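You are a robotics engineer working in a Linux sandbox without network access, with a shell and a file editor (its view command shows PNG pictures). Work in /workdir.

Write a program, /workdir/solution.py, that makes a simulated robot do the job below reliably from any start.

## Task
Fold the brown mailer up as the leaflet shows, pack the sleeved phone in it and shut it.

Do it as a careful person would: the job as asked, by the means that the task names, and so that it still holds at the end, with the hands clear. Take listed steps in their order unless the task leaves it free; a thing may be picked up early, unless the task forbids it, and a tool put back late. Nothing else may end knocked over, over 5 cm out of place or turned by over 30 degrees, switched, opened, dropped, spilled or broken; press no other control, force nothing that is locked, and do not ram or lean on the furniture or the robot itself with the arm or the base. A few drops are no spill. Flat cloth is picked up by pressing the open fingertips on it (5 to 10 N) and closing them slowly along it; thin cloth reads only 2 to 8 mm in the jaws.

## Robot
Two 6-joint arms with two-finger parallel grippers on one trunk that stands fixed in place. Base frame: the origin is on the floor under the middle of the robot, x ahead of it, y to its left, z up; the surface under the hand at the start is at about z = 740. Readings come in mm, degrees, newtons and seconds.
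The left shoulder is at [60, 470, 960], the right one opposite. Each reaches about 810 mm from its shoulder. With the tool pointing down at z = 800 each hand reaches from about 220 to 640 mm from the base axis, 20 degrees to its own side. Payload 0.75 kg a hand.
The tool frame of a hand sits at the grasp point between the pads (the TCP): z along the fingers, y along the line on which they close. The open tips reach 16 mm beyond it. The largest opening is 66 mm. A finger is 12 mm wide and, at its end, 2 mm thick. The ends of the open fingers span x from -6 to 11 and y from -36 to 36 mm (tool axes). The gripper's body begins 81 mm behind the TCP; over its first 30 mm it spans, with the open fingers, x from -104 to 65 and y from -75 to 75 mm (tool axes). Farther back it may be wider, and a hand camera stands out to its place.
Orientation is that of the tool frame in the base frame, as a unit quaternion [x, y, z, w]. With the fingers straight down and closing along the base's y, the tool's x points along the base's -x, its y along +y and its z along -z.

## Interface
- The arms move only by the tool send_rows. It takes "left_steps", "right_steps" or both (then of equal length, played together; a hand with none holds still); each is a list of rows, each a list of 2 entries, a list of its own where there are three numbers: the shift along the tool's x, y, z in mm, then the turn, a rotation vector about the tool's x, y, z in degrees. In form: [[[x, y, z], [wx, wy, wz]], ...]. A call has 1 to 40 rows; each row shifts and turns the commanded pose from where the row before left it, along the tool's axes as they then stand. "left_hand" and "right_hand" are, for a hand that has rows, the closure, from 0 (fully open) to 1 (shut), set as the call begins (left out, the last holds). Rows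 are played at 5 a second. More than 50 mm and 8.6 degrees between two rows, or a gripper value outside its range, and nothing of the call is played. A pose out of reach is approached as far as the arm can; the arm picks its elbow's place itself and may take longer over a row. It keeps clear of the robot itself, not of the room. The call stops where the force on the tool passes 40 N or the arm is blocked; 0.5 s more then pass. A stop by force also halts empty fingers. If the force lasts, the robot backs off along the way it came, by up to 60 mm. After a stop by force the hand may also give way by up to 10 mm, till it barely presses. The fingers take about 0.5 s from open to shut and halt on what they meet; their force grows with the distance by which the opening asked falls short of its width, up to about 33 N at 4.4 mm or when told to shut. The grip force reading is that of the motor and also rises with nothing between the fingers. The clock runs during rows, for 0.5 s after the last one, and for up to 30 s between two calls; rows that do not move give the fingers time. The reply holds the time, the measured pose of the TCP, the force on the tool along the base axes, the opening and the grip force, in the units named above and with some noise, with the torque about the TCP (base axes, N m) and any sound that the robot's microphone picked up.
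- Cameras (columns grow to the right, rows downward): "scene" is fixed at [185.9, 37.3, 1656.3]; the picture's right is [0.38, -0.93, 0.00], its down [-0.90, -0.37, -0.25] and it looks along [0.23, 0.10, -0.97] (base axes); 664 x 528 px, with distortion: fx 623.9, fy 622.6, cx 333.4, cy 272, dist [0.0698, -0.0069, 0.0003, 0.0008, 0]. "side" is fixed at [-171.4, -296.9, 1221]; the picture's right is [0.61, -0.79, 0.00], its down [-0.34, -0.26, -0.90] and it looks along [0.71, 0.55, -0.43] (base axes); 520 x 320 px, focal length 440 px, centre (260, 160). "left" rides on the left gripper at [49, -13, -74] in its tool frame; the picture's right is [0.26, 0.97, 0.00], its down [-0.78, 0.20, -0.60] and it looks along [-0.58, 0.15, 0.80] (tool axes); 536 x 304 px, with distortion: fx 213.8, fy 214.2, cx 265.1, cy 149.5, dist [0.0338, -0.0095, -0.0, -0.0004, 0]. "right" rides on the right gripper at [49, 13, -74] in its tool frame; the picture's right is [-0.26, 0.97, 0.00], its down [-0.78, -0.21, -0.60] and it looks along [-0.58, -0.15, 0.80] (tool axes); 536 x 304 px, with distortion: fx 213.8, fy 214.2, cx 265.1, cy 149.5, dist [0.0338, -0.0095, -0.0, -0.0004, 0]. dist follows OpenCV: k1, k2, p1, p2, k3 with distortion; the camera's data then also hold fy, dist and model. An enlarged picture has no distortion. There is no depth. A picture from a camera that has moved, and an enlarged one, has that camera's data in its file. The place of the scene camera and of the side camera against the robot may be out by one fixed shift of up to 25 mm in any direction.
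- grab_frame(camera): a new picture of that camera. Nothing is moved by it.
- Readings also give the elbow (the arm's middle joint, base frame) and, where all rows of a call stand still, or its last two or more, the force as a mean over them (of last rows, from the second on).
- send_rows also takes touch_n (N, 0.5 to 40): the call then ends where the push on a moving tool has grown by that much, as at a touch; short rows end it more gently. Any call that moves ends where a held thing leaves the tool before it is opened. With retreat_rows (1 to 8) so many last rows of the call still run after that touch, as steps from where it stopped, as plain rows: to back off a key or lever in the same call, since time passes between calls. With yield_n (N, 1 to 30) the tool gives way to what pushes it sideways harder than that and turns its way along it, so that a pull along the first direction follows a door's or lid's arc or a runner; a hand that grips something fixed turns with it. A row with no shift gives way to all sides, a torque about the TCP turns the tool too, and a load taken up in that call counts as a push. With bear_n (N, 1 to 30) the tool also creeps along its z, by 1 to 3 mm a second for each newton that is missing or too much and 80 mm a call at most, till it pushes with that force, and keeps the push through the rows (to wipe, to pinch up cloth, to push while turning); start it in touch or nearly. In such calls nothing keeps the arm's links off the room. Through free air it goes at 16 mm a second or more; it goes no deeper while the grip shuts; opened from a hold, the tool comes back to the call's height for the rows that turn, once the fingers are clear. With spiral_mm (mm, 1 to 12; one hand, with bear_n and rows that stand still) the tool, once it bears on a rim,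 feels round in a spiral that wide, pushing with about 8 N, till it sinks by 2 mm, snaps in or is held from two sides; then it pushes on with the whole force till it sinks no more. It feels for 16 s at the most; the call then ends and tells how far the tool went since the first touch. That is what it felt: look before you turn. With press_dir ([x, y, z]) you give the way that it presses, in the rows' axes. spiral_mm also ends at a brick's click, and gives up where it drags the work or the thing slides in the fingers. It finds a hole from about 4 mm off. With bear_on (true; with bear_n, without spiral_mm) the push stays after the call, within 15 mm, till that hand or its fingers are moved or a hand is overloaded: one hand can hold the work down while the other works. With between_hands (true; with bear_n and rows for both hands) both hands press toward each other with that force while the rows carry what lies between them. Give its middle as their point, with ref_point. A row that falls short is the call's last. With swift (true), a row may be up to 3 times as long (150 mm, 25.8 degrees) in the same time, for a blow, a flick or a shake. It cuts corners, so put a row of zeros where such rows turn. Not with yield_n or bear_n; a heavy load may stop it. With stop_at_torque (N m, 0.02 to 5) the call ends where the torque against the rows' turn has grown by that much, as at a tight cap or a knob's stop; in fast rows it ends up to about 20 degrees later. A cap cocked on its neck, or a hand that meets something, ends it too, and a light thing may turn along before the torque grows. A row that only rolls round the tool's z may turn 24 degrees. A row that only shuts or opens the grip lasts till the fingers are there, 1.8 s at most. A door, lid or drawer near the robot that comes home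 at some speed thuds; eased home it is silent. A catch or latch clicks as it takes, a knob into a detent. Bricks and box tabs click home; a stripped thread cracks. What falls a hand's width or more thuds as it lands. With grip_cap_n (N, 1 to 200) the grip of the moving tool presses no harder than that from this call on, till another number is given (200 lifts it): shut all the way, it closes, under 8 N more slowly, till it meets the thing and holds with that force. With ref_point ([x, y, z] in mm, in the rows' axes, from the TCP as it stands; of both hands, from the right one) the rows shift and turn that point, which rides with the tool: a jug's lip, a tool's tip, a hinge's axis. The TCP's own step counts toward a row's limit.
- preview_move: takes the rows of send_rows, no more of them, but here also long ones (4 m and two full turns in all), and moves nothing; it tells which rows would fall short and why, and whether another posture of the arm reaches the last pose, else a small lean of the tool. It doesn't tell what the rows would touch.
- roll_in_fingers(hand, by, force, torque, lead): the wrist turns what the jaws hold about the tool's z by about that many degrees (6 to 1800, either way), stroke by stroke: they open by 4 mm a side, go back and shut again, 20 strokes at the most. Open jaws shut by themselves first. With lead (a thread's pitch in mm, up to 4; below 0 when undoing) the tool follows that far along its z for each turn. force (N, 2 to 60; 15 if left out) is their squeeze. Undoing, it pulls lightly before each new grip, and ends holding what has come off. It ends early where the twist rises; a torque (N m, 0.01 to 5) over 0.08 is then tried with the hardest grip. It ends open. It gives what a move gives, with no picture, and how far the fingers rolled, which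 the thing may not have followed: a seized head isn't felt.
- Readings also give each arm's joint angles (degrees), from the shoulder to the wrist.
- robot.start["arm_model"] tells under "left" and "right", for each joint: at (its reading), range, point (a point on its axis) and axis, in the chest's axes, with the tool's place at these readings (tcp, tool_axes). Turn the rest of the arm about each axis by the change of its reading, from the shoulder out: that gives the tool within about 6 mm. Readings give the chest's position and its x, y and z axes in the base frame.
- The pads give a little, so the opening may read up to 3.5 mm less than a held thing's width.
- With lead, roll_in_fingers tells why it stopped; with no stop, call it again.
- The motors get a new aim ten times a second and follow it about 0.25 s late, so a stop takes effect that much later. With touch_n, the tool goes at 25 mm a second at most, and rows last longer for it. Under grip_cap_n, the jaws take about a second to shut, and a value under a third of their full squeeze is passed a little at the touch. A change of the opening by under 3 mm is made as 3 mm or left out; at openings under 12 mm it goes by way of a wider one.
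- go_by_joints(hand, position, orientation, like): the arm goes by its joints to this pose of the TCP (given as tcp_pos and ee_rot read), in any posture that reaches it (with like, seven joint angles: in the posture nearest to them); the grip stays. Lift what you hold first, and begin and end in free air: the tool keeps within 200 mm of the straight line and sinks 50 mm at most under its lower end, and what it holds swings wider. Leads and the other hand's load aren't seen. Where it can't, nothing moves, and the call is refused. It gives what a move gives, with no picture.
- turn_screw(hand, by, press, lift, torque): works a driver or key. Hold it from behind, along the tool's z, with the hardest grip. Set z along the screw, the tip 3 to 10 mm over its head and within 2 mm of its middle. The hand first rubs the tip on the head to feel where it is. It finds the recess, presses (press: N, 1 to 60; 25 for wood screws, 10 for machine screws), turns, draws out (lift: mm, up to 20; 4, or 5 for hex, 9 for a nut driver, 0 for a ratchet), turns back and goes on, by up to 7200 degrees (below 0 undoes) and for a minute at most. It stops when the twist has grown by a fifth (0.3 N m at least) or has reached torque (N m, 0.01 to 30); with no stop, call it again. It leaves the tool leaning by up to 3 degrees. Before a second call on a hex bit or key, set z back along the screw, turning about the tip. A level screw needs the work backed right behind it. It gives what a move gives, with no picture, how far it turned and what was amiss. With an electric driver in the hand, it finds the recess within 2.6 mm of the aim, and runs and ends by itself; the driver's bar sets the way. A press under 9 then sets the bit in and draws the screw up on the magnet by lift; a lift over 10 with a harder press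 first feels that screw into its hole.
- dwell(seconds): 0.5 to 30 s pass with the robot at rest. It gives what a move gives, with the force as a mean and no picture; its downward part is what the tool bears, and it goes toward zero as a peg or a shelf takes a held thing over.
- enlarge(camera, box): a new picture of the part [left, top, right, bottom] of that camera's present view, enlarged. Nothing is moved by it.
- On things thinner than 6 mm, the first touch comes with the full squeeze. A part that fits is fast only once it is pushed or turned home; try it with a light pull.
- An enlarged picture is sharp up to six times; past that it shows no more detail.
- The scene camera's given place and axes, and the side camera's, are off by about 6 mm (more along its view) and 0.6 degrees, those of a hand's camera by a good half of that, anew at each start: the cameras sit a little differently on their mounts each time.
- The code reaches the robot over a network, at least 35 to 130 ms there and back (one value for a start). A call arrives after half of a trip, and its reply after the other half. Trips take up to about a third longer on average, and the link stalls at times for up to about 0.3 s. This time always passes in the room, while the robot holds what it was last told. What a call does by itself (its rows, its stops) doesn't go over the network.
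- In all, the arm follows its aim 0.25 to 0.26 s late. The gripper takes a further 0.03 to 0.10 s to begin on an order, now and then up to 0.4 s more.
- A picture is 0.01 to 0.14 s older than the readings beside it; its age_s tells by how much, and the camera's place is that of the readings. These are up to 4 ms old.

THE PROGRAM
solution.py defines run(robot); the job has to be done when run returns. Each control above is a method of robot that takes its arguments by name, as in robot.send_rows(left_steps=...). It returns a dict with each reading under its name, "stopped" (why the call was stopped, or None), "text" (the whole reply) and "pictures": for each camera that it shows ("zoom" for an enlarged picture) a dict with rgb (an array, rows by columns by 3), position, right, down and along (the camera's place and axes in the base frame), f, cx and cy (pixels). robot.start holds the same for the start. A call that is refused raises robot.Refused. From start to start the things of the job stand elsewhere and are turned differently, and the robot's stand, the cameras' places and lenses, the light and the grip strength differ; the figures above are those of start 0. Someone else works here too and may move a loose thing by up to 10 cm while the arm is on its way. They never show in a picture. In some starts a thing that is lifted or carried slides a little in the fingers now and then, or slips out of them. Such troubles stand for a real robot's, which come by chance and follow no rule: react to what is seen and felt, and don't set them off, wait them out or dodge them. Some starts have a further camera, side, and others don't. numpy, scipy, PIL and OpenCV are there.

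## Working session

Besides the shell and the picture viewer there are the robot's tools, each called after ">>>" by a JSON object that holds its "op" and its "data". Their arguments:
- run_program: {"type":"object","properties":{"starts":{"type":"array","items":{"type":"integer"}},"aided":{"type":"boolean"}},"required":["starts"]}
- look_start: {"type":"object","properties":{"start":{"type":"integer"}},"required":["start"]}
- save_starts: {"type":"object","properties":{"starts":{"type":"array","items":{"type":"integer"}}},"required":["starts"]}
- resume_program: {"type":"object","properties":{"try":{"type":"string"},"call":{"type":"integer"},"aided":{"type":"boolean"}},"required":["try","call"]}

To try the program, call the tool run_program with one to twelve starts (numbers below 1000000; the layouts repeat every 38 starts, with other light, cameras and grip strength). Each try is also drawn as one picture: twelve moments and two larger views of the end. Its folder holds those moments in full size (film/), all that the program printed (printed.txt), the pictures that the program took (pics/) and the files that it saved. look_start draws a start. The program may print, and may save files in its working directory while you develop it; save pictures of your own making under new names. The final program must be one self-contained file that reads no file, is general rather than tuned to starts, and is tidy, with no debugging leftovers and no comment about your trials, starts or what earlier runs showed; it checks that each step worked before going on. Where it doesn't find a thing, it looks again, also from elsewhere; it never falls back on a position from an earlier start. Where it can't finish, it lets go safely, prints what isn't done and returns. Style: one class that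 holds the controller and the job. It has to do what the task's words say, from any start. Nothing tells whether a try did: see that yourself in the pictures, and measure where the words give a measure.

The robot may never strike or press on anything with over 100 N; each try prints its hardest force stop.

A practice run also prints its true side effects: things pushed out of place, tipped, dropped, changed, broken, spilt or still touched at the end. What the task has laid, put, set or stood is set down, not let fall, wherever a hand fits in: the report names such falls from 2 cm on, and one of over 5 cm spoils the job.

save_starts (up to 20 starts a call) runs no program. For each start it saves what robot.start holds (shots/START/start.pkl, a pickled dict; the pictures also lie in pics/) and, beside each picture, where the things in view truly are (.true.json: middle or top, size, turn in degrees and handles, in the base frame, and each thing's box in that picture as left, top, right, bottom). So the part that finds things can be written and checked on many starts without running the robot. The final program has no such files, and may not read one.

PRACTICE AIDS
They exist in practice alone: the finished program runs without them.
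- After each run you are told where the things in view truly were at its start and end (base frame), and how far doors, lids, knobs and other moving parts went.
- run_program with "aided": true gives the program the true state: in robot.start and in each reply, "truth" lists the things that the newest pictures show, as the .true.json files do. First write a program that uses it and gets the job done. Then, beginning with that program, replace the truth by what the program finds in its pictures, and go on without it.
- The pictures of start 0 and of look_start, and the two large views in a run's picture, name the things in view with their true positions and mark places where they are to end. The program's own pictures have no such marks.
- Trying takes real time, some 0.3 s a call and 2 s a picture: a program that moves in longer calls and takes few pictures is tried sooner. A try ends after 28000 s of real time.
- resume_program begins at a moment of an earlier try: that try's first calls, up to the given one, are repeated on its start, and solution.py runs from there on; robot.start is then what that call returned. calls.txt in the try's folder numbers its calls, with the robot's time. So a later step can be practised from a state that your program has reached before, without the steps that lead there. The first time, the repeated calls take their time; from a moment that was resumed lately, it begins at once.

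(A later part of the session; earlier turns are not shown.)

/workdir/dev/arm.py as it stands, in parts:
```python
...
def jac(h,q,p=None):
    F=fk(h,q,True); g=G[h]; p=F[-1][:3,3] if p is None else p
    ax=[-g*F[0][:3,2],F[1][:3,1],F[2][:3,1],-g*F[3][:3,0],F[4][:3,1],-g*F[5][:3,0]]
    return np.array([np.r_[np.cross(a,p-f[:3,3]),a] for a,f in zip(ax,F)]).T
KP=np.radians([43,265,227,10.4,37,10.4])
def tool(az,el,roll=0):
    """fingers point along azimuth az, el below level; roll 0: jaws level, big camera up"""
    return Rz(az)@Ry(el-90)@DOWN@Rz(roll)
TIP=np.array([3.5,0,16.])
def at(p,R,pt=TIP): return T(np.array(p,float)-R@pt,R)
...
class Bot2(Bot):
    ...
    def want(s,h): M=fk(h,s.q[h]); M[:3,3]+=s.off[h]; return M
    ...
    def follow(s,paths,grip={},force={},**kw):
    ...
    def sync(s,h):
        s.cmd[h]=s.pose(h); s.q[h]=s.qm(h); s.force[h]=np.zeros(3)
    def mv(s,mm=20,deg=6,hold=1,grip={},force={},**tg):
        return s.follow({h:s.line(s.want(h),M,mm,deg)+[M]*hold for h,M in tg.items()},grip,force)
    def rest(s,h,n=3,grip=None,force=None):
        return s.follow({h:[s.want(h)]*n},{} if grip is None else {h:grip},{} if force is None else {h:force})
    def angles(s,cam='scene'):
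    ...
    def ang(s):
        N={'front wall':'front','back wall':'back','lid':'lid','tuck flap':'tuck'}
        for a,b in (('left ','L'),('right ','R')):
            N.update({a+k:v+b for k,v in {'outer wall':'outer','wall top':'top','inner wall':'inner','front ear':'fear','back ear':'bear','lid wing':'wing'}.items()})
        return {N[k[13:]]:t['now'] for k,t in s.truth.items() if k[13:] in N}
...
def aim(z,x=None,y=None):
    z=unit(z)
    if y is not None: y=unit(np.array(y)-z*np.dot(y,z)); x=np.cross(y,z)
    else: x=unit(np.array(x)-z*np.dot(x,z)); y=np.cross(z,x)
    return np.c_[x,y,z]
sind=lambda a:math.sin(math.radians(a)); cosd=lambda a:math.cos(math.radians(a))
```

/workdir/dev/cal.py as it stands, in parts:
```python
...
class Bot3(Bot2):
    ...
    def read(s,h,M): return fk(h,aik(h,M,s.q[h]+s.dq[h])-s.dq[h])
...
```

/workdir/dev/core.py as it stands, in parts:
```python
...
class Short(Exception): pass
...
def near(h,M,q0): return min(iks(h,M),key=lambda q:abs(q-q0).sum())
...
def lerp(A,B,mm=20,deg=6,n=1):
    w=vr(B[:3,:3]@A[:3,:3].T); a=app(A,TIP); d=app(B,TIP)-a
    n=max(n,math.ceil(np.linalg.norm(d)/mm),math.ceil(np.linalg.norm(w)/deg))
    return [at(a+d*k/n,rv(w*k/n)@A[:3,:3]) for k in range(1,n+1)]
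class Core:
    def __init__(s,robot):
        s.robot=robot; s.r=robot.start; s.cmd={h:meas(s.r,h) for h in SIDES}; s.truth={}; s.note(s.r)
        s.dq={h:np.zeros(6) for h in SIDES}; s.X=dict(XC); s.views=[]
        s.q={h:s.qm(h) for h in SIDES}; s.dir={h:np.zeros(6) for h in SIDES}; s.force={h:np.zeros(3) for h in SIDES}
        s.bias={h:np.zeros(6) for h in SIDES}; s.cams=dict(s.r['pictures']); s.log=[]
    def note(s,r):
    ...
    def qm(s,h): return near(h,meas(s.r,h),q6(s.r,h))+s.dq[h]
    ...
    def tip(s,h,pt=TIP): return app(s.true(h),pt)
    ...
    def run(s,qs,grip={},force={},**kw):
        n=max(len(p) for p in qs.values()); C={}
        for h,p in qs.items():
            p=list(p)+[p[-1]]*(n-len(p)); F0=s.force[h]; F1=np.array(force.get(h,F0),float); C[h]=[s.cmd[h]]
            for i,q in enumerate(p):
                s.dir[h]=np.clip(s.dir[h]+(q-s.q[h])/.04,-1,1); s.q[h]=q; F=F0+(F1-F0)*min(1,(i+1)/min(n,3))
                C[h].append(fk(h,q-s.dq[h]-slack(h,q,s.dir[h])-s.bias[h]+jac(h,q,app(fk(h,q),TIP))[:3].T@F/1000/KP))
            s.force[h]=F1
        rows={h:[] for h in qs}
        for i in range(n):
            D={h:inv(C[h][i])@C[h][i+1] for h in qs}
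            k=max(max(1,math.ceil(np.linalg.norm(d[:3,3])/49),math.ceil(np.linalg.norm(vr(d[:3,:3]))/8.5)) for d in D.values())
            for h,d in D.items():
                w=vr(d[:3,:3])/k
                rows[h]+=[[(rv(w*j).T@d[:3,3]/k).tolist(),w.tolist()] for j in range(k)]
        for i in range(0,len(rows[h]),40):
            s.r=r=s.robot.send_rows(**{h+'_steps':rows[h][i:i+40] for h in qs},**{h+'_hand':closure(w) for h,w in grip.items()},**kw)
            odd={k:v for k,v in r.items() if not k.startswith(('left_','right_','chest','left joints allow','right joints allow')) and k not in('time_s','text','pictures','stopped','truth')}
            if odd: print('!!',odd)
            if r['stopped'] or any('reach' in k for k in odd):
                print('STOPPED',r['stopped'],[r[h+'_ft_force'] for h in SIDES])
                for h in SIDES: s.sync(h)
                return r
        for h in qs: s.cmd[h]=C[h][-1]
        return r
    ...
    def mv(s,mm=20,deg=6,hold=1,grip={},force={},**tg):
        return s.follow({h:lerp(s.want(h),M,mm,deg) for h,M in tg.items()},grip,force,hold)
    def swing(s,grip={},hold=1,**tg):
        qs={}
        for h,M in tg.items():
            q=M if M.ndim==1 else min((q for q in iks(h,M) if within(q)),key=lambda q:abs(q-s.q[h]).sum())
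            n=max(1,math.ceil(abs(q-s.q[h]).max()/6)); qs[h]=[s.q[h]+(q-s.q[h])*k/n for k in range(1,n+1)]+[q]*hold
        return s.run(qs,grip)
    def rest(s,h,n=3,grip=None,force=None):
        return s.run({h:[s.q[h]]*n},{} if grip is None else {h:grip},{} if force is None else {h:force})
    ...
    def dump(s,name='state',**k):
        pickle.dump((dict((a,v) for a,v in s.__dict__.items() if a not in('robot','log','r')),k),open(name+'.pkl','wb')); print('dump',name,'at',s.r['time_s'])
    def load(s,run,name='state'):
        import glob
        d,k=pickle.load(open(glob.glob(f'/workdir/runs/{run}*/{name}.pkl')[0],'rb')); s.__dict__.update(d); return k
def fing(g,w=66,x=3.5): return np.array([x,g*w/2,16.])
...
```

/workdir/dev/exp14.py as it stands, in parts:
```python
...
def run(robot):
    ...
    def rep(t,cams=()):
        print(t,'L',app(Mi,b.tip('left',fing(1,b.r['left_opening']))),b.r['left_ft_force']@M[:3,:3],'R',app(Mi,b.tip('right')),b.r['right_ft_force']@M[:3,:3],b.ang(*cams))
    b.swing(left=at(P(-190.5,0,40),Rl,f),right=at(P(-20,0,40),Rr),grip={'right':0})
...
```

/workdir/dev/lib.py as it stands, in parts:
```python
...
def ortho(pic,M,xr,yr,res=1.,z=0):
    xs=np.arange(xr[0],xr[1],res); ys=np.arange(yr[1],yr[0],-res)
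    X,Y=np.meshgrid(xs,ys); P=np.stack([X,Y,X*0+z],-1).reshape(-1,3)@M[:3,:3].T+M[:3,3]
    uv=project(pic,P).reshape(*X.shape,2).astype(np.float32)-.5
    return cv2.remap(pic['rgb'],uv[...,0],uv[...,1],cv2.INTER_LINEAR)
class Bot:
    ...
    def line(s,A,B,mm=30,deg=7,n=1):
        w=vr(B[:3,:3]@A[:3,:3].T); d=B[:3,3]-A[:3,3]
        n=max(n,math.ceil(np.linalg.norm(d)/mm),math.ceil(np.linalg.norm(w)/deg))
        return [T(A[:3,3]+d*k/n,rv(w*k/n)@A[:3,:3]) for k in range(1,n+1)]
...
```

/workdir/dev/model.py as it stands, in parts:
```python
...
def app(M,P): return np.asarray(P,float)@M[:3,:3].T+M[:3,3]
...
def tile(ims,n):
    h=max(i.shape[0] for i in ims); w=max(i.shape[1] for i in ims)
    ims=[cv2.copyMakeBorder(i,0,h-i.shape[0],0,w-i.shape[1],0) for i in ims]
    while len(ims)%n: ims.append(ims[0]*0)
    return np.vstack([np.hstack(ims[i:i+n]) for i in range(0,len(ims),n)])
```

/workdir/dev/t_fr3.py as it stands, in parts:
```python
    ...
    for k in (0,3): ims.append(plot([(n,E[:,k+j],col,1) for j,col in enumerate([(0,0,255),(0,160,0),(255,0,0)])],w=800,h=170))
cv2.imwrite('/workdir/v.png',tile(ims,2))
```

View /workdir/runs/019_start25/film.png

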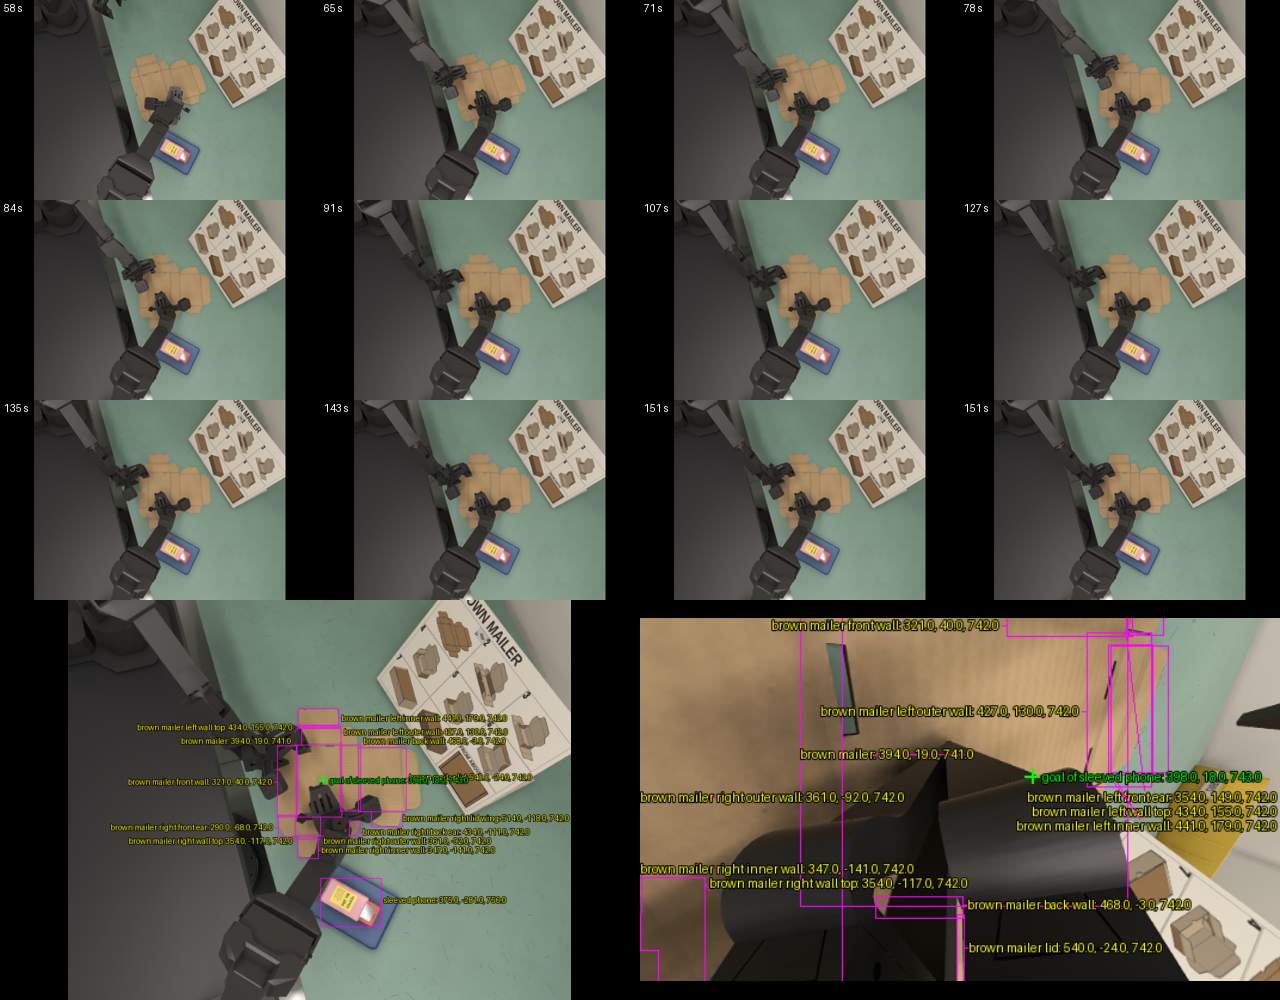

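```bash
cd /workdir && cp solution.py dev/exp19.py && sed -i "s/'stopped','truth')}/'stopped','truth','stops so far')}/" dev/core.py && cat > solution.py <<'EOF'
import sys; sys.path.insert(0,'/workdir/dev')
from core import *
np.set_printoptions(precision=2)
def run(robot):
    b=Core(robot); k=b.load('015'); h='left'
    R=tool(-20,85,0)
    b.swing(left=at([480,330,780],R),grip={h:0}); b.mv(left=at([480,330,741],R),mm=5); b.rest(h,5,force=[0,0,-22])
    def st():
        q=b.qm(h); return near(h,b.cmd[h],q)+b.dq[h]-q,(jac(h,q)*np.array([.001]*3+[1]*3)[:,None]).T@np.r_[b.r[h+'_ft_force'],b.r[h+'_moment']],b.tip(h),np.array(b.r[h+'_ft_force'])
    E=[]
    for j,amp in ((0,1),(0,2),(3,2),(3,4),(4,1.5),(1,.7),(2,.7)):
        for sg in (1,-1):
            b.bias[h][:]=0; b.bias[h][j]=-sg*amp; b.rest(h,5); E.append(st()); print(j+1,sg*amp,*E[-1])
EOF
```

```text
(no output)
```

>>> {"op": "resume_program", "data": {"try": "015_start25", "call": 32}}

```text
start 25: the program ran to its end; ended at 91 s after 17 calls; force stops 0; side effects: none; picture: runs/020_start25/film.png
truly, at the start (base frame, mm): brown mailer middle [374.0, 25.0, 741.0], turned -91.0 degrees; sleeved phone middle [375.0, -280.0, 756.0], turned -137.0 degrees; brown mailer inside top [378.0, 25.0, 743.0], turned -91.0 degrees; brown mailer right inner wall middle [370.0, -142.0, 741.0], turned to 0.0 degrees (shut 90.0, open 0.0); brown mailer right wall top middle [371.0, -117.0, 741.0], turned to 0.0 degrees (shut 90.0, open 0.0); blue parts tray middle [375.0, -280.0, 745.0], turned -137.0 degrees; brown mailer right outer wall middle [371.0, -91.0, 741.0], turned to 0.0 degrees (shut 90.0, open 0.0); brown mailer right front ear middle [296.0, -86.0, 741.0], turned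 to -0.0 degrees (shut 90.0, open 0.0); brown mailer right back ear middle [446.0, -90.0, 741.0], turned to 0.0 degrees (shut 90.0, open 0.0); brown mailer front wall middle [298.0, 27.0, 741.0], turned to 0.0 degrees (shut 90.0, open 0.0); brown mailer left front ear middle [301.0, 140.0, 741.0], turned to -0.0 degrees (shut 90.0, open 0.0); brown mailer left outer wall middle [377.0, 141.0, 741.0], turned to 0.0 degrees (shut 90.0, open 0.0); brown mailer left wall top middle [377.0, 167.0, 741.0], turned to 0.0 degrees (shut 90.0, open 0.0); brown mailer right lid wing middle [525.0, -76.0, 741.0], turned to 0.0 degrees (shut 90.0, open 0.0); brown mailer left inner wall middle [378.0, 192.0, 741.0], turned to 0.0 degrees (shut 90.0, open 0.0); brown mailer back wall middle [451.0, 23.0, 741.0], turned to -0.0 degrees (shut 90.0, open 0.0)
truly, at the end (base frame, mm): brown mailer middle [374.0, 25.0, 741.0], turned -91.0 degrees; sleeved phone middle [375.0, -280.0, 756.0], turned -137.0 degrees; brown mailer inside top [378.0, 25.0, 743.0], turned -91.0 degrees; brown mailer left inner wall middle [378.0, 192.0, 741.0], turned to 0.0 degrees (shut 90.0, open 0.0); brown mailer left wall top middle [377.0, 167.0, 741.0], turned to 0.0 degrees (shut 90.0, open 0.0); brown mailer left back ear middle [452.0, 136.0, 741.0], turned to 0.0 degrees (shut 90.0, open 0.0); brown mailer left outer wall middle [377.0, 141.0, 741.0], turned to 0.0 degrees (shut 90.0, open 0.0); brown mailer left lid wing middle [530.0, 119.0, 741.0], turned to 0.0 degrees (shut 90.0, open 0.0); blue parts tray middle [375.0, -280.0, 745.0], turned -137.0 degrees; brown mailer left front ear middle [301.0, 140.0, 741.0], turned to -0.0 degrees (shut 90.0, open 0.0); brown mailer right inner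 wall middle [370.0, -142.0, 741.0], turned to 0.0 degrees (shut 90.0, open 0.0); brown mailer back wall middle [451.0, 23.0, 741.0], turned to -0.0 degrees (shut 90.0, open 0.0); brown mailer lid middle [525.0, 21.0, 741.0], turned to -0.0 degrees (shut 90.0, open 0.0); brown mailer right wall top middle [371.0, -117.0, 741.0], turned to 0.0 degrees (shut 90.0, open 0.0); brown mailer right front ear middle [296.0, -86.0, 741.0], turned to -0.0 degrees (shut 90.0, open 0.0); brown mailer tuck flap middle [597.0, 20.0, 741.0], turned to -0.0 degrees (shut 90.0, open 0.0)
truly, parts that move: brown mailer right inner wall turns from 90 (shut) to 0 (open) degrees: 0 at the start, 0 to 0 on the way, 0 at the end; brown mailer right wall top turns from 90 (shut) to 0 (open) degrees: 0 at the start, 0 to 0 on the way, 0 at the end; brown mailer right outer wall turns from 90 (shut) to 0 (open) degrees: 0 at the start, 0 to 0 on the way, 0 at the end; brown mailer right front ear turns from 90 (shut) to 0 (open) degrees: -0 at the start, -0 to -0 on the way, -0 at the end; brown mailer right back ear turns from 90 (shut) to 0 (open) degrees: 0 at the start, 0 to 0 on the way, 0 at the end; brown mailer front wall turns from 90 (shut) to 0 (open) degrees: 0 at the start, 0 to 0 on the way, 0 at the end; brown mailer left front ear turns from 90 (shut) to 0 (open) degrees: -0 at the start, -0 to -0 on the way, -0 at the end; brown mailer left outer wall turns from 90 (shut) to 0 (open) degrees: 0 at the start, 0 to 0 on the way, 0 at the end
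1 1 [0.88 1.7  0.91 0.15 0.58 0.02] [ -1.87 -11.38  -9.24  -0.55  -2.35   0.01] [477.27 331.75 737.49] [12.5  0.3 21. ]
1 -1 [-0.95  1.71  0.85 -0.22  0.66  0.01] [ 2.18 -8.82 -6.72  0.62 -1.87 -0.03] [477.28 332.23 737.36] [ 5.1 -6.8 16.2]
1 2 [1.74 1.75 0.81 0.53 0.72 0.06] [ -4.28 -11.77  -8.95  -1.4   -2.07  -0.07] [477.18 331.64 737.51] [12.8  6.1 22.6]
1 -2 [-1.66  1.75  0.74 -0.97  0.78  0.07] [ 4.61 -9.77 -7.48  1.38 -1.81 -0.02] [477.23 332.68 737.29] [  4.8 -12.5  18.5]
4 2 [ 0.26  1.76  0.75  1.06  0.77 -0.26] [ -1.31 -11.51  -8.54  -0.57  -1.92  -0.19] [477.14 332.18 737.39] [ 9.9  0.3 22.4]
4 -2 [-0.42  1.72  0.72 -0.69  0.88 -0.24] [  1.85 -10.98  -8.08   0.58  -1.83   0.06] [477.25 332.21 737.07] [ 6.8 -6.8 21.4]
4 4 [0.87 1.76 0.78 1.14 0.63 0.31] [-2.98 -8.68 -5.79 -1.1  -1.34 -0.21] [477.01 332.27 737.56] [ 6.3  5.5 17.3]
4 -4 [-0.92  1.75  0.72 -1.03  0.71 -0.4 ] [ 2.8  -9.7  -7.25  0.93 -1.74  0.16] [476.92 332.51 737.35] [ 5.3 -8.8 18.7]
5 1.5 [ 0.02  1.73  0.85 -0.12  1.78  0.25] [ 0.08 -9.79 -9.4  -0.12 -3.3  -0.1 ] [476.03 332.67 737.42] [13.1 -4.3 15. ]
5 -1.5 [ 0.04  1.7   0.79 -0.11 -1.02  0.27] [  0.28 -12.36  -5.04   0.01   0.68  -0.05] [476.26 332.73 737.  ] [-2.6  0.3 30.7]
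2 0.7 [ 0.03  2.41  0.77 -0.11  0.49  0.26] [  0.23 -15.05  -8.73  -0.03  -1.07  -0.07] [476.16 332.73 737.  ] [ 4.  -1.7 32.8]
2 -0.7 [ 0.09  1.07  0.72 -0.31  0.49  0.48] [ 0.81 -8.72 -5.82  0.22 -1.2  -0.  ] [476.02 332.78 737.29] [ 3.8 -3.2 17.6]
3 0.7 [ 0.13  1.83  1.2  -0.48  0.88  0.66] [  0.29 -13.9  -10.42   0.02  -2.4   -0.07] [476.04 332.66 737.04] [10.8 -4.1 26.9]
3 -0.7 [ 0.07  1.82 -0.1  -0.28  0.68  0.32] [ 0.79 -8.04 -2.79  0.14  0.47 -0.08] [475.95 332.64 737.28] [-4.2 -0.3 20.1]
```

```bash
cd /workdir && sed -i "s/KP=np.radians(\[43,265,227,10.4,37,10.4\])/KP=np.radians([150,265,240,70,82,50])/" dev/arm.py && python3 - <<'EOF'
s=open('dev/core.py').read()
s=s.replace("jac(h,q,app(fk(h,q),TIP))","jac(h,q,app(fk(h,q),s.fpt[h]))").replace("s.cams=dict(","s.fpt={h:TIP for h in SIDES}; s.cams=dict(")
s=s.replace("def mv(s,mm=20,deg=6,hold=1,grip={},force={},**tg):\n        return s.follow({h:lerp(s.want(h),M,mm,deg) for h,M in tg.items()},grip,force,hold)","def mv(s,mm=20,deg=6,hold=1,grip={},force={},kw={},**tg):\n        return s.follow({h:lerp(s.want(h),M,mm,deg) for h,M in tg.items()},grip,force,hold,**kw)")
s=s.replace("def rest(s,h,n=3,grip=None,force=None):\n        return s.run({h:[s.q[h]]*n},{} if grip is None else {h:grip},{} if force is None else {h:force})","def rest(s,h,n=3,grip=None,force=None,**kw):\n        return s.run({h:[s.q[h]]*n},{} if grip is None else {h:grip},{} if force is None else {h:force},**kw)")
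s=s.replace("                for h in SIDES: s.sync(h)\n                return r","                for h in SIDES: s.sync(h)\n                raise Short('stopped')")
open('dev/core.py','w').write(s)
EOF
cat > solution.py <<'EOF'
import sys; sys.path.insert(0,'/workdir/dev')
from core import *
def run(robot):
    b=Core(robot); k=b.load('015'); M=k['M']; P=lambda x,y,z:app(M,[x,y,z]); D=lambda *v:M[:3,:3]@np.array(v,float); Mi=inv(M); h='left'
    RL=lambda be:aim(D(0,sind(be),-cosd(be)),x=D(-1,0,0)); X=-30
    def rep(t,cams=()):
        w=b.r['left_opening']; a=b.ang(*cams); m=b.truth.get('brown mailer',{})
        print(t,'O',app(Mi,b.tip(h,fing(-1,w))),'I',app(Mi,b.tip(h,fing(1,w))),w,b.r['left_gripper_force'],b.r['left_ft_force']@M[:3,:3],a,m.get('centre'),m.get('yaw'),m.get('tilt'))
    I=lambda y,z,be,w:at(P(X,y,z),RL(be),fing(1,w)); b.fpt[h]=fing(1,58)
    b.swing(left=I(-42,40,2,60),grip={h:60})
    b.mv(left=I(-42,8,2,60),mm=10); b.mv(left=I(-42,2.8,2,60),mm=2,hold=2); rep('down')
    b.rest(h,4,force=[0,0,-20]); rep('press',[h])
    b.rest(h,8,grip=0,grip_cap_n=14); rep('pinch',[h]); w=b.r['left_opening']
    for phi in (10,20,30,40,50):
        b.follow({h:[I(-43.5,2.8,-t,w) for t in np.linspace(phi-8,phi,5)]},hold=1); rep(phi,[h])
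    b.follow({h:[I(-43.5,2.8,-t,w) for t in np.linspace(48,25,8)]},hold=1); rep('back',[h])
    b.rest(h,4,force=[0,0,0]); b.rest(h,4,grip=66); rep('open',[h])
    b.fpt[h]=TIP
    C=lambda t,r:at(P(X,-54-r*cosd(t),1.4+r*sind(t)),RL(90-t))
    b.mv(left=at(P(X,-64,50),RL(10))); b.mv(left=at(P(X,-64,12),RL(10)),mm=6); rep('straddle',[h])
    b.rest(h,10,grip=0,grip_cap_n=200); rep('clamp',[h])
    b.dump(M=M)
EOF
```

```text
(no output)
```

>>> {"op": "resume_program", "data": {"try": "015_start25", "call": 32, "aided": true}}

```text
start 25: the program crashed; ended at 70 s after 6 calls; force stops 1, the hardest at 40 N; side effects: return box is still touched; return box front is still touched; picture: runs/021_start25/film.png
truly, at the start (base frame, mm): brown mailer middle [374.0, 25.0, 741.0], turned -91.0 degrees; sleeved phone middle [375.0, -280.0, 756.0], turned -137.0 degrees; brown mailer inside top [378.0, 25.0, 743.0], turned -91.0 degrees; brown mailer right inner wall middle [370.0, -142.0, 741.0], turned to 0.0 degrees (shut 90.0, open 0.0); brown mailer right wall top middle [371.0, -117.0, 741.0], turned to 0.0 degrees (shut 90.0, open 0.0); blue parts tray middle [375.0, -280.0, 745.0], turned -137.0 degrees; brown mailer right outer wall middle [371.0, -91.0, 741.0], turned to 0.0 degrees (shut 90.0, open 0.0); brown mailer right front ear middle [296.0, -86.0, 741.0], turned to -0.0 degrees (shut 90.0, open 0.0); brown mailer right back ear middle [446.0, -90.0, 741.0], turned to 0.0 degrees (shut 90.0, open 0.0); brown mailer front wall middle [298.0, 27.0, 741.0], turned to 0.0 degrees (shut 90.0, open 0.0); brown mailer left front ear middle [301.0, 140.0, 741.0], turned to -0.0 degrees (shut 90.0, open 0.0); brown mailer left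 outer wall middle [377.0, 141.0, 741.0], turned to 0.0 degrees (shut 90.0, open 0.0); brown mailer left wall top middle [377.0, 167.0, 741.0], turned to 0.0 degrees (shut 90.0, open 0.0); brown mailer right lid wing middle [525.0, -76.0, 741.0], turned to 0.0 degrees (shut 90.0, open 0.0); brown mailer left inner wall middle [378.0, 192.0, 741.0], turned to 0.0 degrees (shut 90.0, open 0.0); brown mailer back wall middle [451.0, 23.0, 741.0], turned to -0.0 degrees (shut 90.0, open 0.0)
truly, at the end (base frame, mm): brown mailer middle [373.0, 25.0, 741.0], turned -91.0 degrees; sleeved phone middle [375.0, -280.0, 756.0], turned -137.0 degrees; brown mailer inside top [377.0, 25.0, 743.0], turned -91.0 degrees; brown mailer front wall middle [297.0, 27.0, 742.0], turned to 0.3 degrees (shut 90.0, open 0.0); brown mailer left front ear middle [301.0, 140.0, 742.0], turned to 0.0 degrees (shut 90.0, open 0.0); brown mailer left outer wall middle [376.0, 141.0, 742.0], turned to 0.1 degrees (shut 90.0, open 0.0); brown mailer left wall top middle [377.0, 167.0, 742.0], turned to -0.0 degrees (shut 90.0, open 0.0); brown mailer right front ear middle [296.0, -86.0, 742.0], turned to 0.0 degrees (shut 90.0, open 0.0); brown mailer back wall middle [450.0, 23.0, 742.0], turned to 0.0 degrees (shut 90.0, open 0.0); brown mailer left inner wall middle [377.0, 192.0, 742.0], turned to -0.0 degrees (shut 90.0, open 0.0); brown mailer right outer wall middle [371.0, -91.0, 742.0], turned to 0.1 degrees (shut 90.0, open 0.0); brown mailer left back ear middle [451.0, 136.0, 742.0], turned to 0.0 degrees (shut 90.0, open 0.0); brown mailer right wall top middle [370.0, -117.0, 742.0], turned to -0.0 degrees (shut 90.0, open 0.0); brown mailer right back ear middle [446.0, -90.0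, 742.0], turned to -0.0 degrees (shut 90.0, open 0.0); brown mailer right inner wall middle [369.0, -142.0, 742.0], turned to -0.0 degrees (shut 90.0, open 0.0); brown mailer lid middle [525.0, 22.0, 742.0], turned to 0.0 degrees (shut 90.0, open 0.0)
truly, parts that move: brown mailer right inner wall turns from 90 (shut) to 0 (open) degrees: 0 at the start, 0 to 0 on the way, -0 at the end; brown mailer right wall top turns from 90 (shut) to 0 (open) degrees: 0 at the start, 0 to 0 on the way, -0 at the end; brown mailer right outer wall turns from 90 (shut) to 0 (open) degrees: 0 at the start, 0 to 0.1 on the way, 0.1 at the end; brown mailer right front ear turns from 90 (shut) to 0 (open) degrees: -0 at the start, -0 to -0 on the way, 0 at the end; brown mailer right back ear turns from 90 (shut) to 0 (open) degrees: 0 at the start, 0 to 0 on the way, -0 at the end; brown mailer front wall turns from 90 (shut) to 0 (open) degrees: 0 at the start, 0 to 0.3 on the way, 0.3 at the end; brown mailer left front ear turns from 90 (shut) to 0 (open) degrees: -0 at the start, -0 to -0 on the way, 0 at the end; brown mailer left outer wall turns from 90 (shut) to 0 (open) degrees: 0 at the start, 0 to 0.1 on the way, 0.1 at the end
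down O [ -30.7 -102.9    1. ] I [-30.4 -43.2   3.3] 59.8 0.1 [-0.4 -0.1  7. ] {} None None None
press O [ -30.4 -103.6    0.5] I [-30.1 -43.3   2.8] 60.3 0.7 [ 6.6  3.8 24.6] {} [374.0, 25.0, 741.0] -91.0 0
!! {'stopped in row 1 (left hand)': 'the force on the tool passed its limit at 40 N (the readings are from after the stop); the commanded pose is now the measured one'}
STOPPED stopped in row 1 (left hand): the force on the tool passed its limit at 40 N (the readings are from after the stop); the commanded pose is now the measured one [[-1.0, -0.8, 2.4], [-0.6, -0.4, -0.1]]
Traceback (most recent call last):
  File "solution.py", line 13, in run
    b.rest(h,8,grip=0,grip_cap_n=14); rep('pinch',[h]); w=b.r['left_opening']
    ~~~~~~^^^^^^^^^^^^^^^^^^^^^^^^^^
  File "/workdir/dev/core.py", line 85, in rest
    return s.run({h:[s.q[h]]*n},{} if grip is None else {h:grip},{} if force is None else {h:force},**kw)
           ~~~~~^^^^^^^^^^^^^^^^^^^^^^^^^^^^^^^^^^^^^^^^^^^^^^^^^^^^^^^^^^^^^^^^^^^^^^^^^^^^^^^^^^^^^^^^^
  File "/workdir/dev/core.py", line 70, in run
    raise Short('stopped')
core.Short: stopped
```

```bash
cd /workdir && sed -i "s/force=\[0,0,-20\]/force=[0,0,-10]/; s/grip_cap_n=14/grip_cap_n=10/; s/I(-42,2.8,2,60)/I(-42,2.8,1,60)/" solution.py
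```

```text
(no output)
```

>>> {"op": "resume_program", "data": {"try": "015_start25", "call": 32, "aided": true}}

```text
start 25: the program crashed; ended at 84 s after 15 calls; force stops 0; side effects: none; picture: runs/022_start25/film.png
truly, at the start (base frame, mm): brown mailer middle [374.0, 25.0, 741.0], turned -91.0 degrees; sleeved phone middle [375.0, -280.0, 756.0], turned -137.0 degrees; brown mailer inside top [378.0, 25.0, 743.0], turned -91.0 degrees; brown mailer right inner wall middle [370.0, -142.0, 741.0], turned to 0.0 degrees (shut 90.0, open 0.0); brown mailer right wall top middle [371.0, -117.0, 741.0], turned to 0.0 degrees (shut 90.0, open 0.0); blue parts tray middle [375.0, -280.0, 745.0], turned -137.0 degrees; brown mailer right outer wall middle [371.0, -91.0, 741.0], turned to 0.0 degrees (shut 90.0, open 0.0); brown mailer right front ear middle [296.0, -86.0, 741.0], turned to -0.0 degrees (shut 90.0, open 0.0); brown mailer right back ear middle [446.0, -90.0, 741.0], turned to 0.0 degrees (shut 90.0, open 0.0); brown mailer front wall middle [298.0, 27.0, 741.0], turned to 0.0 degrees (shut 90.0, open 0.0); brown mailer left front ear middle [301.0, 140.0, 741.0], turned to -0.0 degrees (shut 90.0, open 0.0); brown mailer left outer wall middle [377.0, 141.0, 741.0], turned to 0.0 degrees (shut 90.0, open 0.0); brown mailer left wall top middle [377.0, 167.0, 741.0], turned to 0.0 degrees (shut 90.0, open 0.0); brown mailer right lid wing middle [525.0, -76.0, 741.0], turned to 0.0 degrees (shut 90.0, open 0.0); brown mailer left inner wall middle [378.0, 192.0, 741.0], turned to 0.0 degrees (shut 90.0, open 0.0); brown mailer back wall middle [451.0, 23.0, 741.0], turned to -0.0 degrees (shut 90.0, open 0.0)
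truly, at the end (base frame, mm): brown mailer middle [354.0, 27.0, 742.0], turned -91.0 degrees; sleeved phone middle [375.0, -280.0, 756.0], turned -137.0 degrees; brown mailer inside top [358.0, 27.0, 743.0], turned -91.0 degrees; brown mailer front wall middle [278.0, 28.0, 742.0], turned to 1.1 degrees (shut 90.0, open 0.0); brown mailer left front ear middle [280.0, 141.0, 742.0], turned to 0.0 degrees (shut 90.0, open 0.0); brown mailer left outer wall middle [355.0, 143.0, 742.0], turned to 0.0 degrees (shut 90.0, open 0.0); brown mailer back wall middle [431.0, 26.0, 742.0], turned to -0.0 degrees (shut 90.0, open 0.0); brown mailer left wall top middle [355.0, 169.0, 742.0], turned to -0.0 degrees (shut 90.0, open 0.0); brown mailer left back ear middle [430.0, 140.0, 742.0], turned to 0.0 degrees (shut 90.0, open 0.0); brown mailer left inner wall middle [356.0, 194.0, 742.0], turned to -0.0 degrees (shut 90.0, open 0.0); brown mailer right front ear middle [278.0, -85.0, 742.0], turned to 0.0 degrees (shut 90.0, open 0.0); brown mailer right outer wall middle [353.0, -89.0, 742.0], turned to 0.1 degrees (shut 90.0, open 0.0); brown mailer right wall top middle [353.0, -115.0, 742.0], turned to -0.0 degrees (shut 90.0, open 0.0); brown mailer right back ear middle [428.0, -87.0, 742.0], turned to 0.1 degrees (shut 90.0, open 0.0); brown mailer lid middle [506.0, 26.0, 742.0], turned to -0.0 degrees (shut 90.0, open 0.0); brown mailer right inner wall middle [352.0, -140.0, 742.0], turned to -0.0 degrees (shut 90.0, open 0.0)
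truly, parts that move: brown mailer right inner wall turns from 90 (shut) to 0 (open) degrees: 0 at the start, 0 to 0 on the way, -0 at the end; brown mailer right wall top turns from 90 (shut) to 0 (open) degrees: 0 at the start, 0 to 0 on the way, -0 at the end; brown mailer right outer wall turns from 90 (shut) to 0 (open) degrees: 0 at the start, 0 to 0.1 on the way, 0.1 at the end; brown mailer right front ear turns from 90 (shut) to 0 (open) degrees: -0 at the start, -0 to -0 on the way, 0 at the end; brown mailer right back ear turns from 90 (shut) to 0 (open) degrees: 0 at the start, 0 to 0.1 on the way, 0.1 at the end; brown mailer front wall turns from 90 (shut) to 0 (open) degrees: 0 at the start, 0 to 1.1 on the way, 1.1 at the end; brown mailer left front ear turns from 90 (shut) to 0 (open) degrees: -0 at the start, -0 to -0 on the way, 0 at the end; brown mailer left outer wall turns from 90 (shut) to 0 (open) degrees: 0 at the start, 0 to 0.1 on the way, 0 at the end
down O [ -30.7 -102.3    2.6] I [-31.  -42.5   3.5] 59.8 0.1 [-7.5 -4.2  3.3] {} None None None
press O [ -30.6 -102.3    2.2] I [-30.9 -42.5   3.1] 59.8 0.0 [-2.5 -2.  13.5] {} [374.0, 25.0, 741.0] -91.0 0
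pinch O [-30.7 -99.8   2.2] I [-30.9 -42.8   3. ] 57.0 8.9 [-4.7 -2.8 13.1] {} [374.0, 25.0, 741.0] -91.0 0
10 O [-32.5 -86.6   9.7] I [-32.5 -48.5   3.1] 38.7 0.8 [0.1 2.1 8.2] {'front': 1.1} [368.0, 25.0, 741.0] -91.0 0
20 O [-34.  -73.7   7.4] I [-34.1 -63.7   3.8] 10.7 0.1 [0.4 1.4 4.7] {'front': 1.1} [357.0, 27.0, 741.0] -91.0 0
30 O [-36.3 -70.7   3.9] I [-36.3 -70.7   3.9] 0.0 11.9 [-7.5 -7.5  1.8] {'front': 1.1} [354.0, 27.0, 742.0] -91.0 0
40 O [-36.5 -67.4   7.3] I [-36.5 -67.4   7.3] 0.0 11.4 [-9.2 -9.3  2.6] {'front': 1.1} [354.0, 27.0, 742.0] -91.0 0
Traceback (most recent call last):
  File "solution.py", line 15, in run
    b.follow({h:[I(-43.5,2.8,-t,w) for t in np.linspace(phi-8,phi,5)]},hold=1); rep(phi,[h])
    ~~~~~~~~^^^^^^^^^^^^^^^^^^^^^^^^^^^^^^^^^^^^^^^^^^^^^^^^^^^^^^^^^^^^^^^^^^
  File "/workdir/dev/core.py", line 75, in follow
    return s.run({h:s.solve(h,list(p)+[p[-1]]*hold) for h,p in paths.items()},grip,force,**kw)
                    ~~~~~~~^^^^^^^^^^^^^^^^^^^^^^^^
  File "/workdir/dev/core.py", line 45, in solve
    if not within(n) or abs(n-q).max()>60: raise Short(f'{h} limit {q} {n}')
                                           ^^^^^^^^^^^^^^^^^^^^^^^^^^^^^^^^^
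core.Short: left limit [ 45.9  68.6  41.   31.6 104.3 -46.8] [ 45.5  70.8  37.5  33.  107.1 -45.9]
```

```bash
cd /workdir && sed -i "s/I(-42,2.8,1,60)/I(-42,2.8,2.6,60)/; s/for phi in (10,20,30,40,50)/for phi in (8,16,24,32,40)/; s/np.linspace(phi-8,phi,5)/np.linspace(phi-8,phi,6)[1:]/; s/np.linspace(48,25,8)/np.linspace(38,20,8)/; s/grip_cap_n=10/grip_cap_n=12/" solution.py
```

```text
(no output)
```

>>> {"op": "resume_program", "data": {"try": "015_start25", "call": 32, "aided": true}}

```text
start 25: the program ran to its end; ended at 99 s after 27 calls; force stops 0; side effects: none; picture: runs/023_start25/film.png
truly, at the start (base frame, mm): brown mailer middle [374.0, 25.0, 741.0], turned -91.0 degrees; sleeved phone middle [375.0, -280.0, 756.0], turned -137.0 degrees; brown mailer inside top [378.0, 25.0, 743.0], turned -91.0 degrees; brown mailer right inner wall middle [370.0, -142.0, 741.0], turned to 0.0 degrees (shut 90.0, open 0.0); brown mailer right wall top middle [371.0, -117.0, 741.0], turned to 0.0 degrees (shut 90.0, open 0.0); blue parts tray middle [375.0, -280.0, 745.0], turned -137.0 degrees; brown mailer right outer wall middle [371.0, -91.0, 741.0], turned to 0.0 degrees (shut 90.0, open 0.0); brown mailer right front ear middle [296.0, -86.0, 741.0], turned to -0.0 degrees (shut 90.0, open 0.0); brown mailer right back ear middle [446.0, -90.0, 741.0], turned to 0.0 degrees (shut 90.0, open 0.0); brown mailer front wall middle [298.0, 27.0, 741.0], turned to 0.0 degrees (shut 90.0, open 0.0); brown mailer left front ear middle [301.0, 140.0, 741.0], turned to -0.0 degrees (shut 90.0, open 0.0); brown mailer left outer wall middle [377.0, 141.0, 741.0], turned to 0.0 degrees (shut 90.0, open 0.0); brown mailer left wall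 top middle [377.0, 167.0, 741.0], turned to 0.0 degrees (shut 90.0, open 0.0); brown mailer right lid wing middle [525.0, -76.0, 741.0], turned to 0.0 degrees (shut 90.0, open 0.0); brown mailer left inner wall middle [378.0, 192.0, 741.0], turned to 0.0 degrees (shut 90.0, open 0.0); brown mailer back wall middle [451.0, 23.0, 741.0], turned to -0.0 degrees (shut 90.0, open 0.0)
truly, at the end (base frame, mm): brown mailer middle [384.0, 22.0, 742.0], turned -93.0 degrees; sleeved phone middle [375.0, -280.0, 756.0], turned -137.0 degrees; brown mailer inside top [388.0, 22.0, 743.0], turned -93.0 degrees; brown mailer front wall middle [308.0, 26.0, 745.0], turned to 8.8 degrees (shut 90.0, open 0.0); brown mailer left front ear middle [314.0, 139.0, 745.0], turned to 0.0 degrees (shut 90.0, open 0.0); brown mailer left outer wall middle [389.0, 138.0, 742.0], turned to 0.3 degrees (shut 90.0, open 0.0); brown mailer left wall top middle [391.0, 164.0, 742.0], turned to -0.0 degrees (shut 90.0, open 0.0); brown mailer right front ear middle [304.0, -87.0, 745.0], turned to 0.0 degrees (shut 90.0, open 0.0); brown mailer back wall middle [461.0, 19.0, 742.0], turned to -0.3 degrees (shut 90.0, open 0.0); brown mailer left inner wall middle [392.0, 189.0, 742.0], turned to -0.0 degrees (shut 90.0, open 0.0); brown mailer right outer wall middle [379.0, -94.0, 742.0], turned to 0.4 degrees (shut 90.0, open 0.0); brown mailer left back ear middle [465.0, 132.0, 742.0], turned to 0.0 degrees (shut 90.0, open 0.0); brown mailer right wall top middle [378.0, -119.0, 742.0], turned to 0.0 degrees (shut 90.0, open 0.0); brown mailer right back ear middle [454.0, -94.0, 742.0], turned to 0.1 degrees (shut 90.0, open 0.0); brown mailer right inner wall middle [377.0, -145.0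, 742.0], turned to -0.0 degrees (shut 90.0, open 0.0); brown mailer lid middle [536.0, 15.0, 742.0], turned to 0.0 degrees (shut 90.0, open 0.0)
truly, parts that move: brown mailer right inner wall turns from 90 (shut) to 0 (open) degrees: 0 at the start, 0 to 0 on the way, -0 at the end; brown mailer right wall top turns from 90 (shut) to 0 (open) degrees: 0 at the start, 0 to 0 on the way, 0 at the end; brown mailer right outer wall turns from 90 (shut) to 0 (open) degrees: 0 at the start, 0 to 0.4 on the way, 0.4 at the end; brown mailer right front ear turns from 90 (shut) to 0 (open) degrees: -0 at the start, -0 to -0 on the way, 0 at the end; brown mailer right back ear turns from 90 (shut) to 0 (open) degrees: 0 at the start, 0 to 0.1 on the way, 0.1 at the end; brown mailer front wall turns from 90 (shut) to 0 (open) degrees: 0 at the start, 0 to 32.3 on the way, 8.8 at the end; brown mailer left front ear turns from 90 (shut) to 0 (open) degrees: -0 at the start, -0 to -0 on the way, 0 at the end; brown mailer left outer wall turns from 90 (shut) to 0 (open) degrees: 0 at the start, 0 to 0.5 on the way, 0.3 at the end
down O [ -30.4 -102.4    0.7] I [-30.4 -42.6   3.3] 59.8 0.1 [0.2 1.  8.1] {} None None None
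press O [ -30.5 -102.4    0.6] I [-30.2 -42.7   3.3] 59.8 0.0 [ 2.6  2.8 18.2] {} [374.0, 25.0, 742.0] -91.0 0
pinch O [ -30.3 -102.1    0.4] I [-30.1 -47.2   3. ] 55.0 10.0 [ 1.8  0.3 16.8] {} [371.0, 25.0, 741.0] -91.0 0
8 O [ -31.2 -100.6   10.8] I [-30.9 -46.9   3. ] 54.3 9.7 [-8.9 -8.2 15.6] {'front': 13.5} [371.0, 25.0, 741.0] -91.0 0
16 O [-31.4 -98.3  18.1] I [-31.2 -47.    3.1] 53.5 9.8 [-9.4 -7.5 16.6] {'front': 23.0} [372.0, 25.0, 741.0] -91.0 0
24 O [-31.2 -94.6  24.3] I [-31.1 -47.8   3.2] 51.4 8.3 [-9.2 -9.8 15.9] {'front': 32.3} [372.0, 24.0, 741.0] -91.0 0
32 O [-32.7 -77.   17.3] I [-32.7 -55.6   3.9] 25.2 0.1 [-5.  -3.7  5.8] {'front': 10.8, 'outerL': 0.5} [369.0, 25.0, 742.0] -91.0 0
40 O [-36.1 -65.4   6.4] I [-36.1 -65.4   6.4] 0.0 25.6 [-8.9 -9.4  2.4] {'front': 10.8, 'outerL': 0.5} [365.0, 26.0, 742.0] -91.0 0
back O [-34.9 -70.    4.5] I [-34.9 -70.    4.5] 0.0 25.7 [ 7.7  7.4 -0.7] {'front': 10.8, 'outerL': 0.5} [365.0, 26.0, 742.0] -91.0 0
open O [ -29.2 -101.7   26.2] I [-29.  -39.9   4. ] 65.7 0.0 [ 3.   0.5 -1.4] {'front': 10.8, 'outerL': 0.3} [373.0, 24.0, 741.0] -91.0 0
straddle O [-29.8 -97.3   6.1] I [-29.5 -32.6  17.4] 65.7 0.0 [1.4 0.5 3.5] {'front': 7.7, 'outerL': 0.3} [373.0, 24.0, 746.0] -91.0 5
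clamp O [-31.2 -65.5   8.6] I [-31.2 -65.5   8.6] 0.0 25.9 [2.1 0.7 1.1] {'front': 8.8, 'outerL': 0.3, 'back': -0.3, 'outerR': 0.4} [384.0, 22.0, 742.0] -93.0 0
dump state at 98.8
```

```bash
cd /workdir && cp solution.py dev/exp23.py && cat > dev/t_lay.py <<'EOF'
from core import *
import json
ims=[]
for i in range(38):
    s=pickle.load(open(f'/workdir/shots/{i}/start.pkl','rb')); pic=s['pictures']['scene']
    im=ortho(pic,T([0,0,740],Rz(-90)),(-520,520),(100,760),res=3.3)[...,::-1].copy()
    px=lambda x,y:(int((520-y)/3.3),int((760-x)/3.3))
    cv2.line(im,px(100,0),px(760,0),(0,0,255)); cv2.line(im,px(350,520),px(350,-520),(0,0,255))
    cv2.putText(im,str(i),(3,15),0,.6,(0,255,255),2); ims.append(im)
cv2.imwrite('/workdir/v.png',tile(ims,6))
EOF
cd dev && python3 t_lay.py
```

```text
(no output)
```

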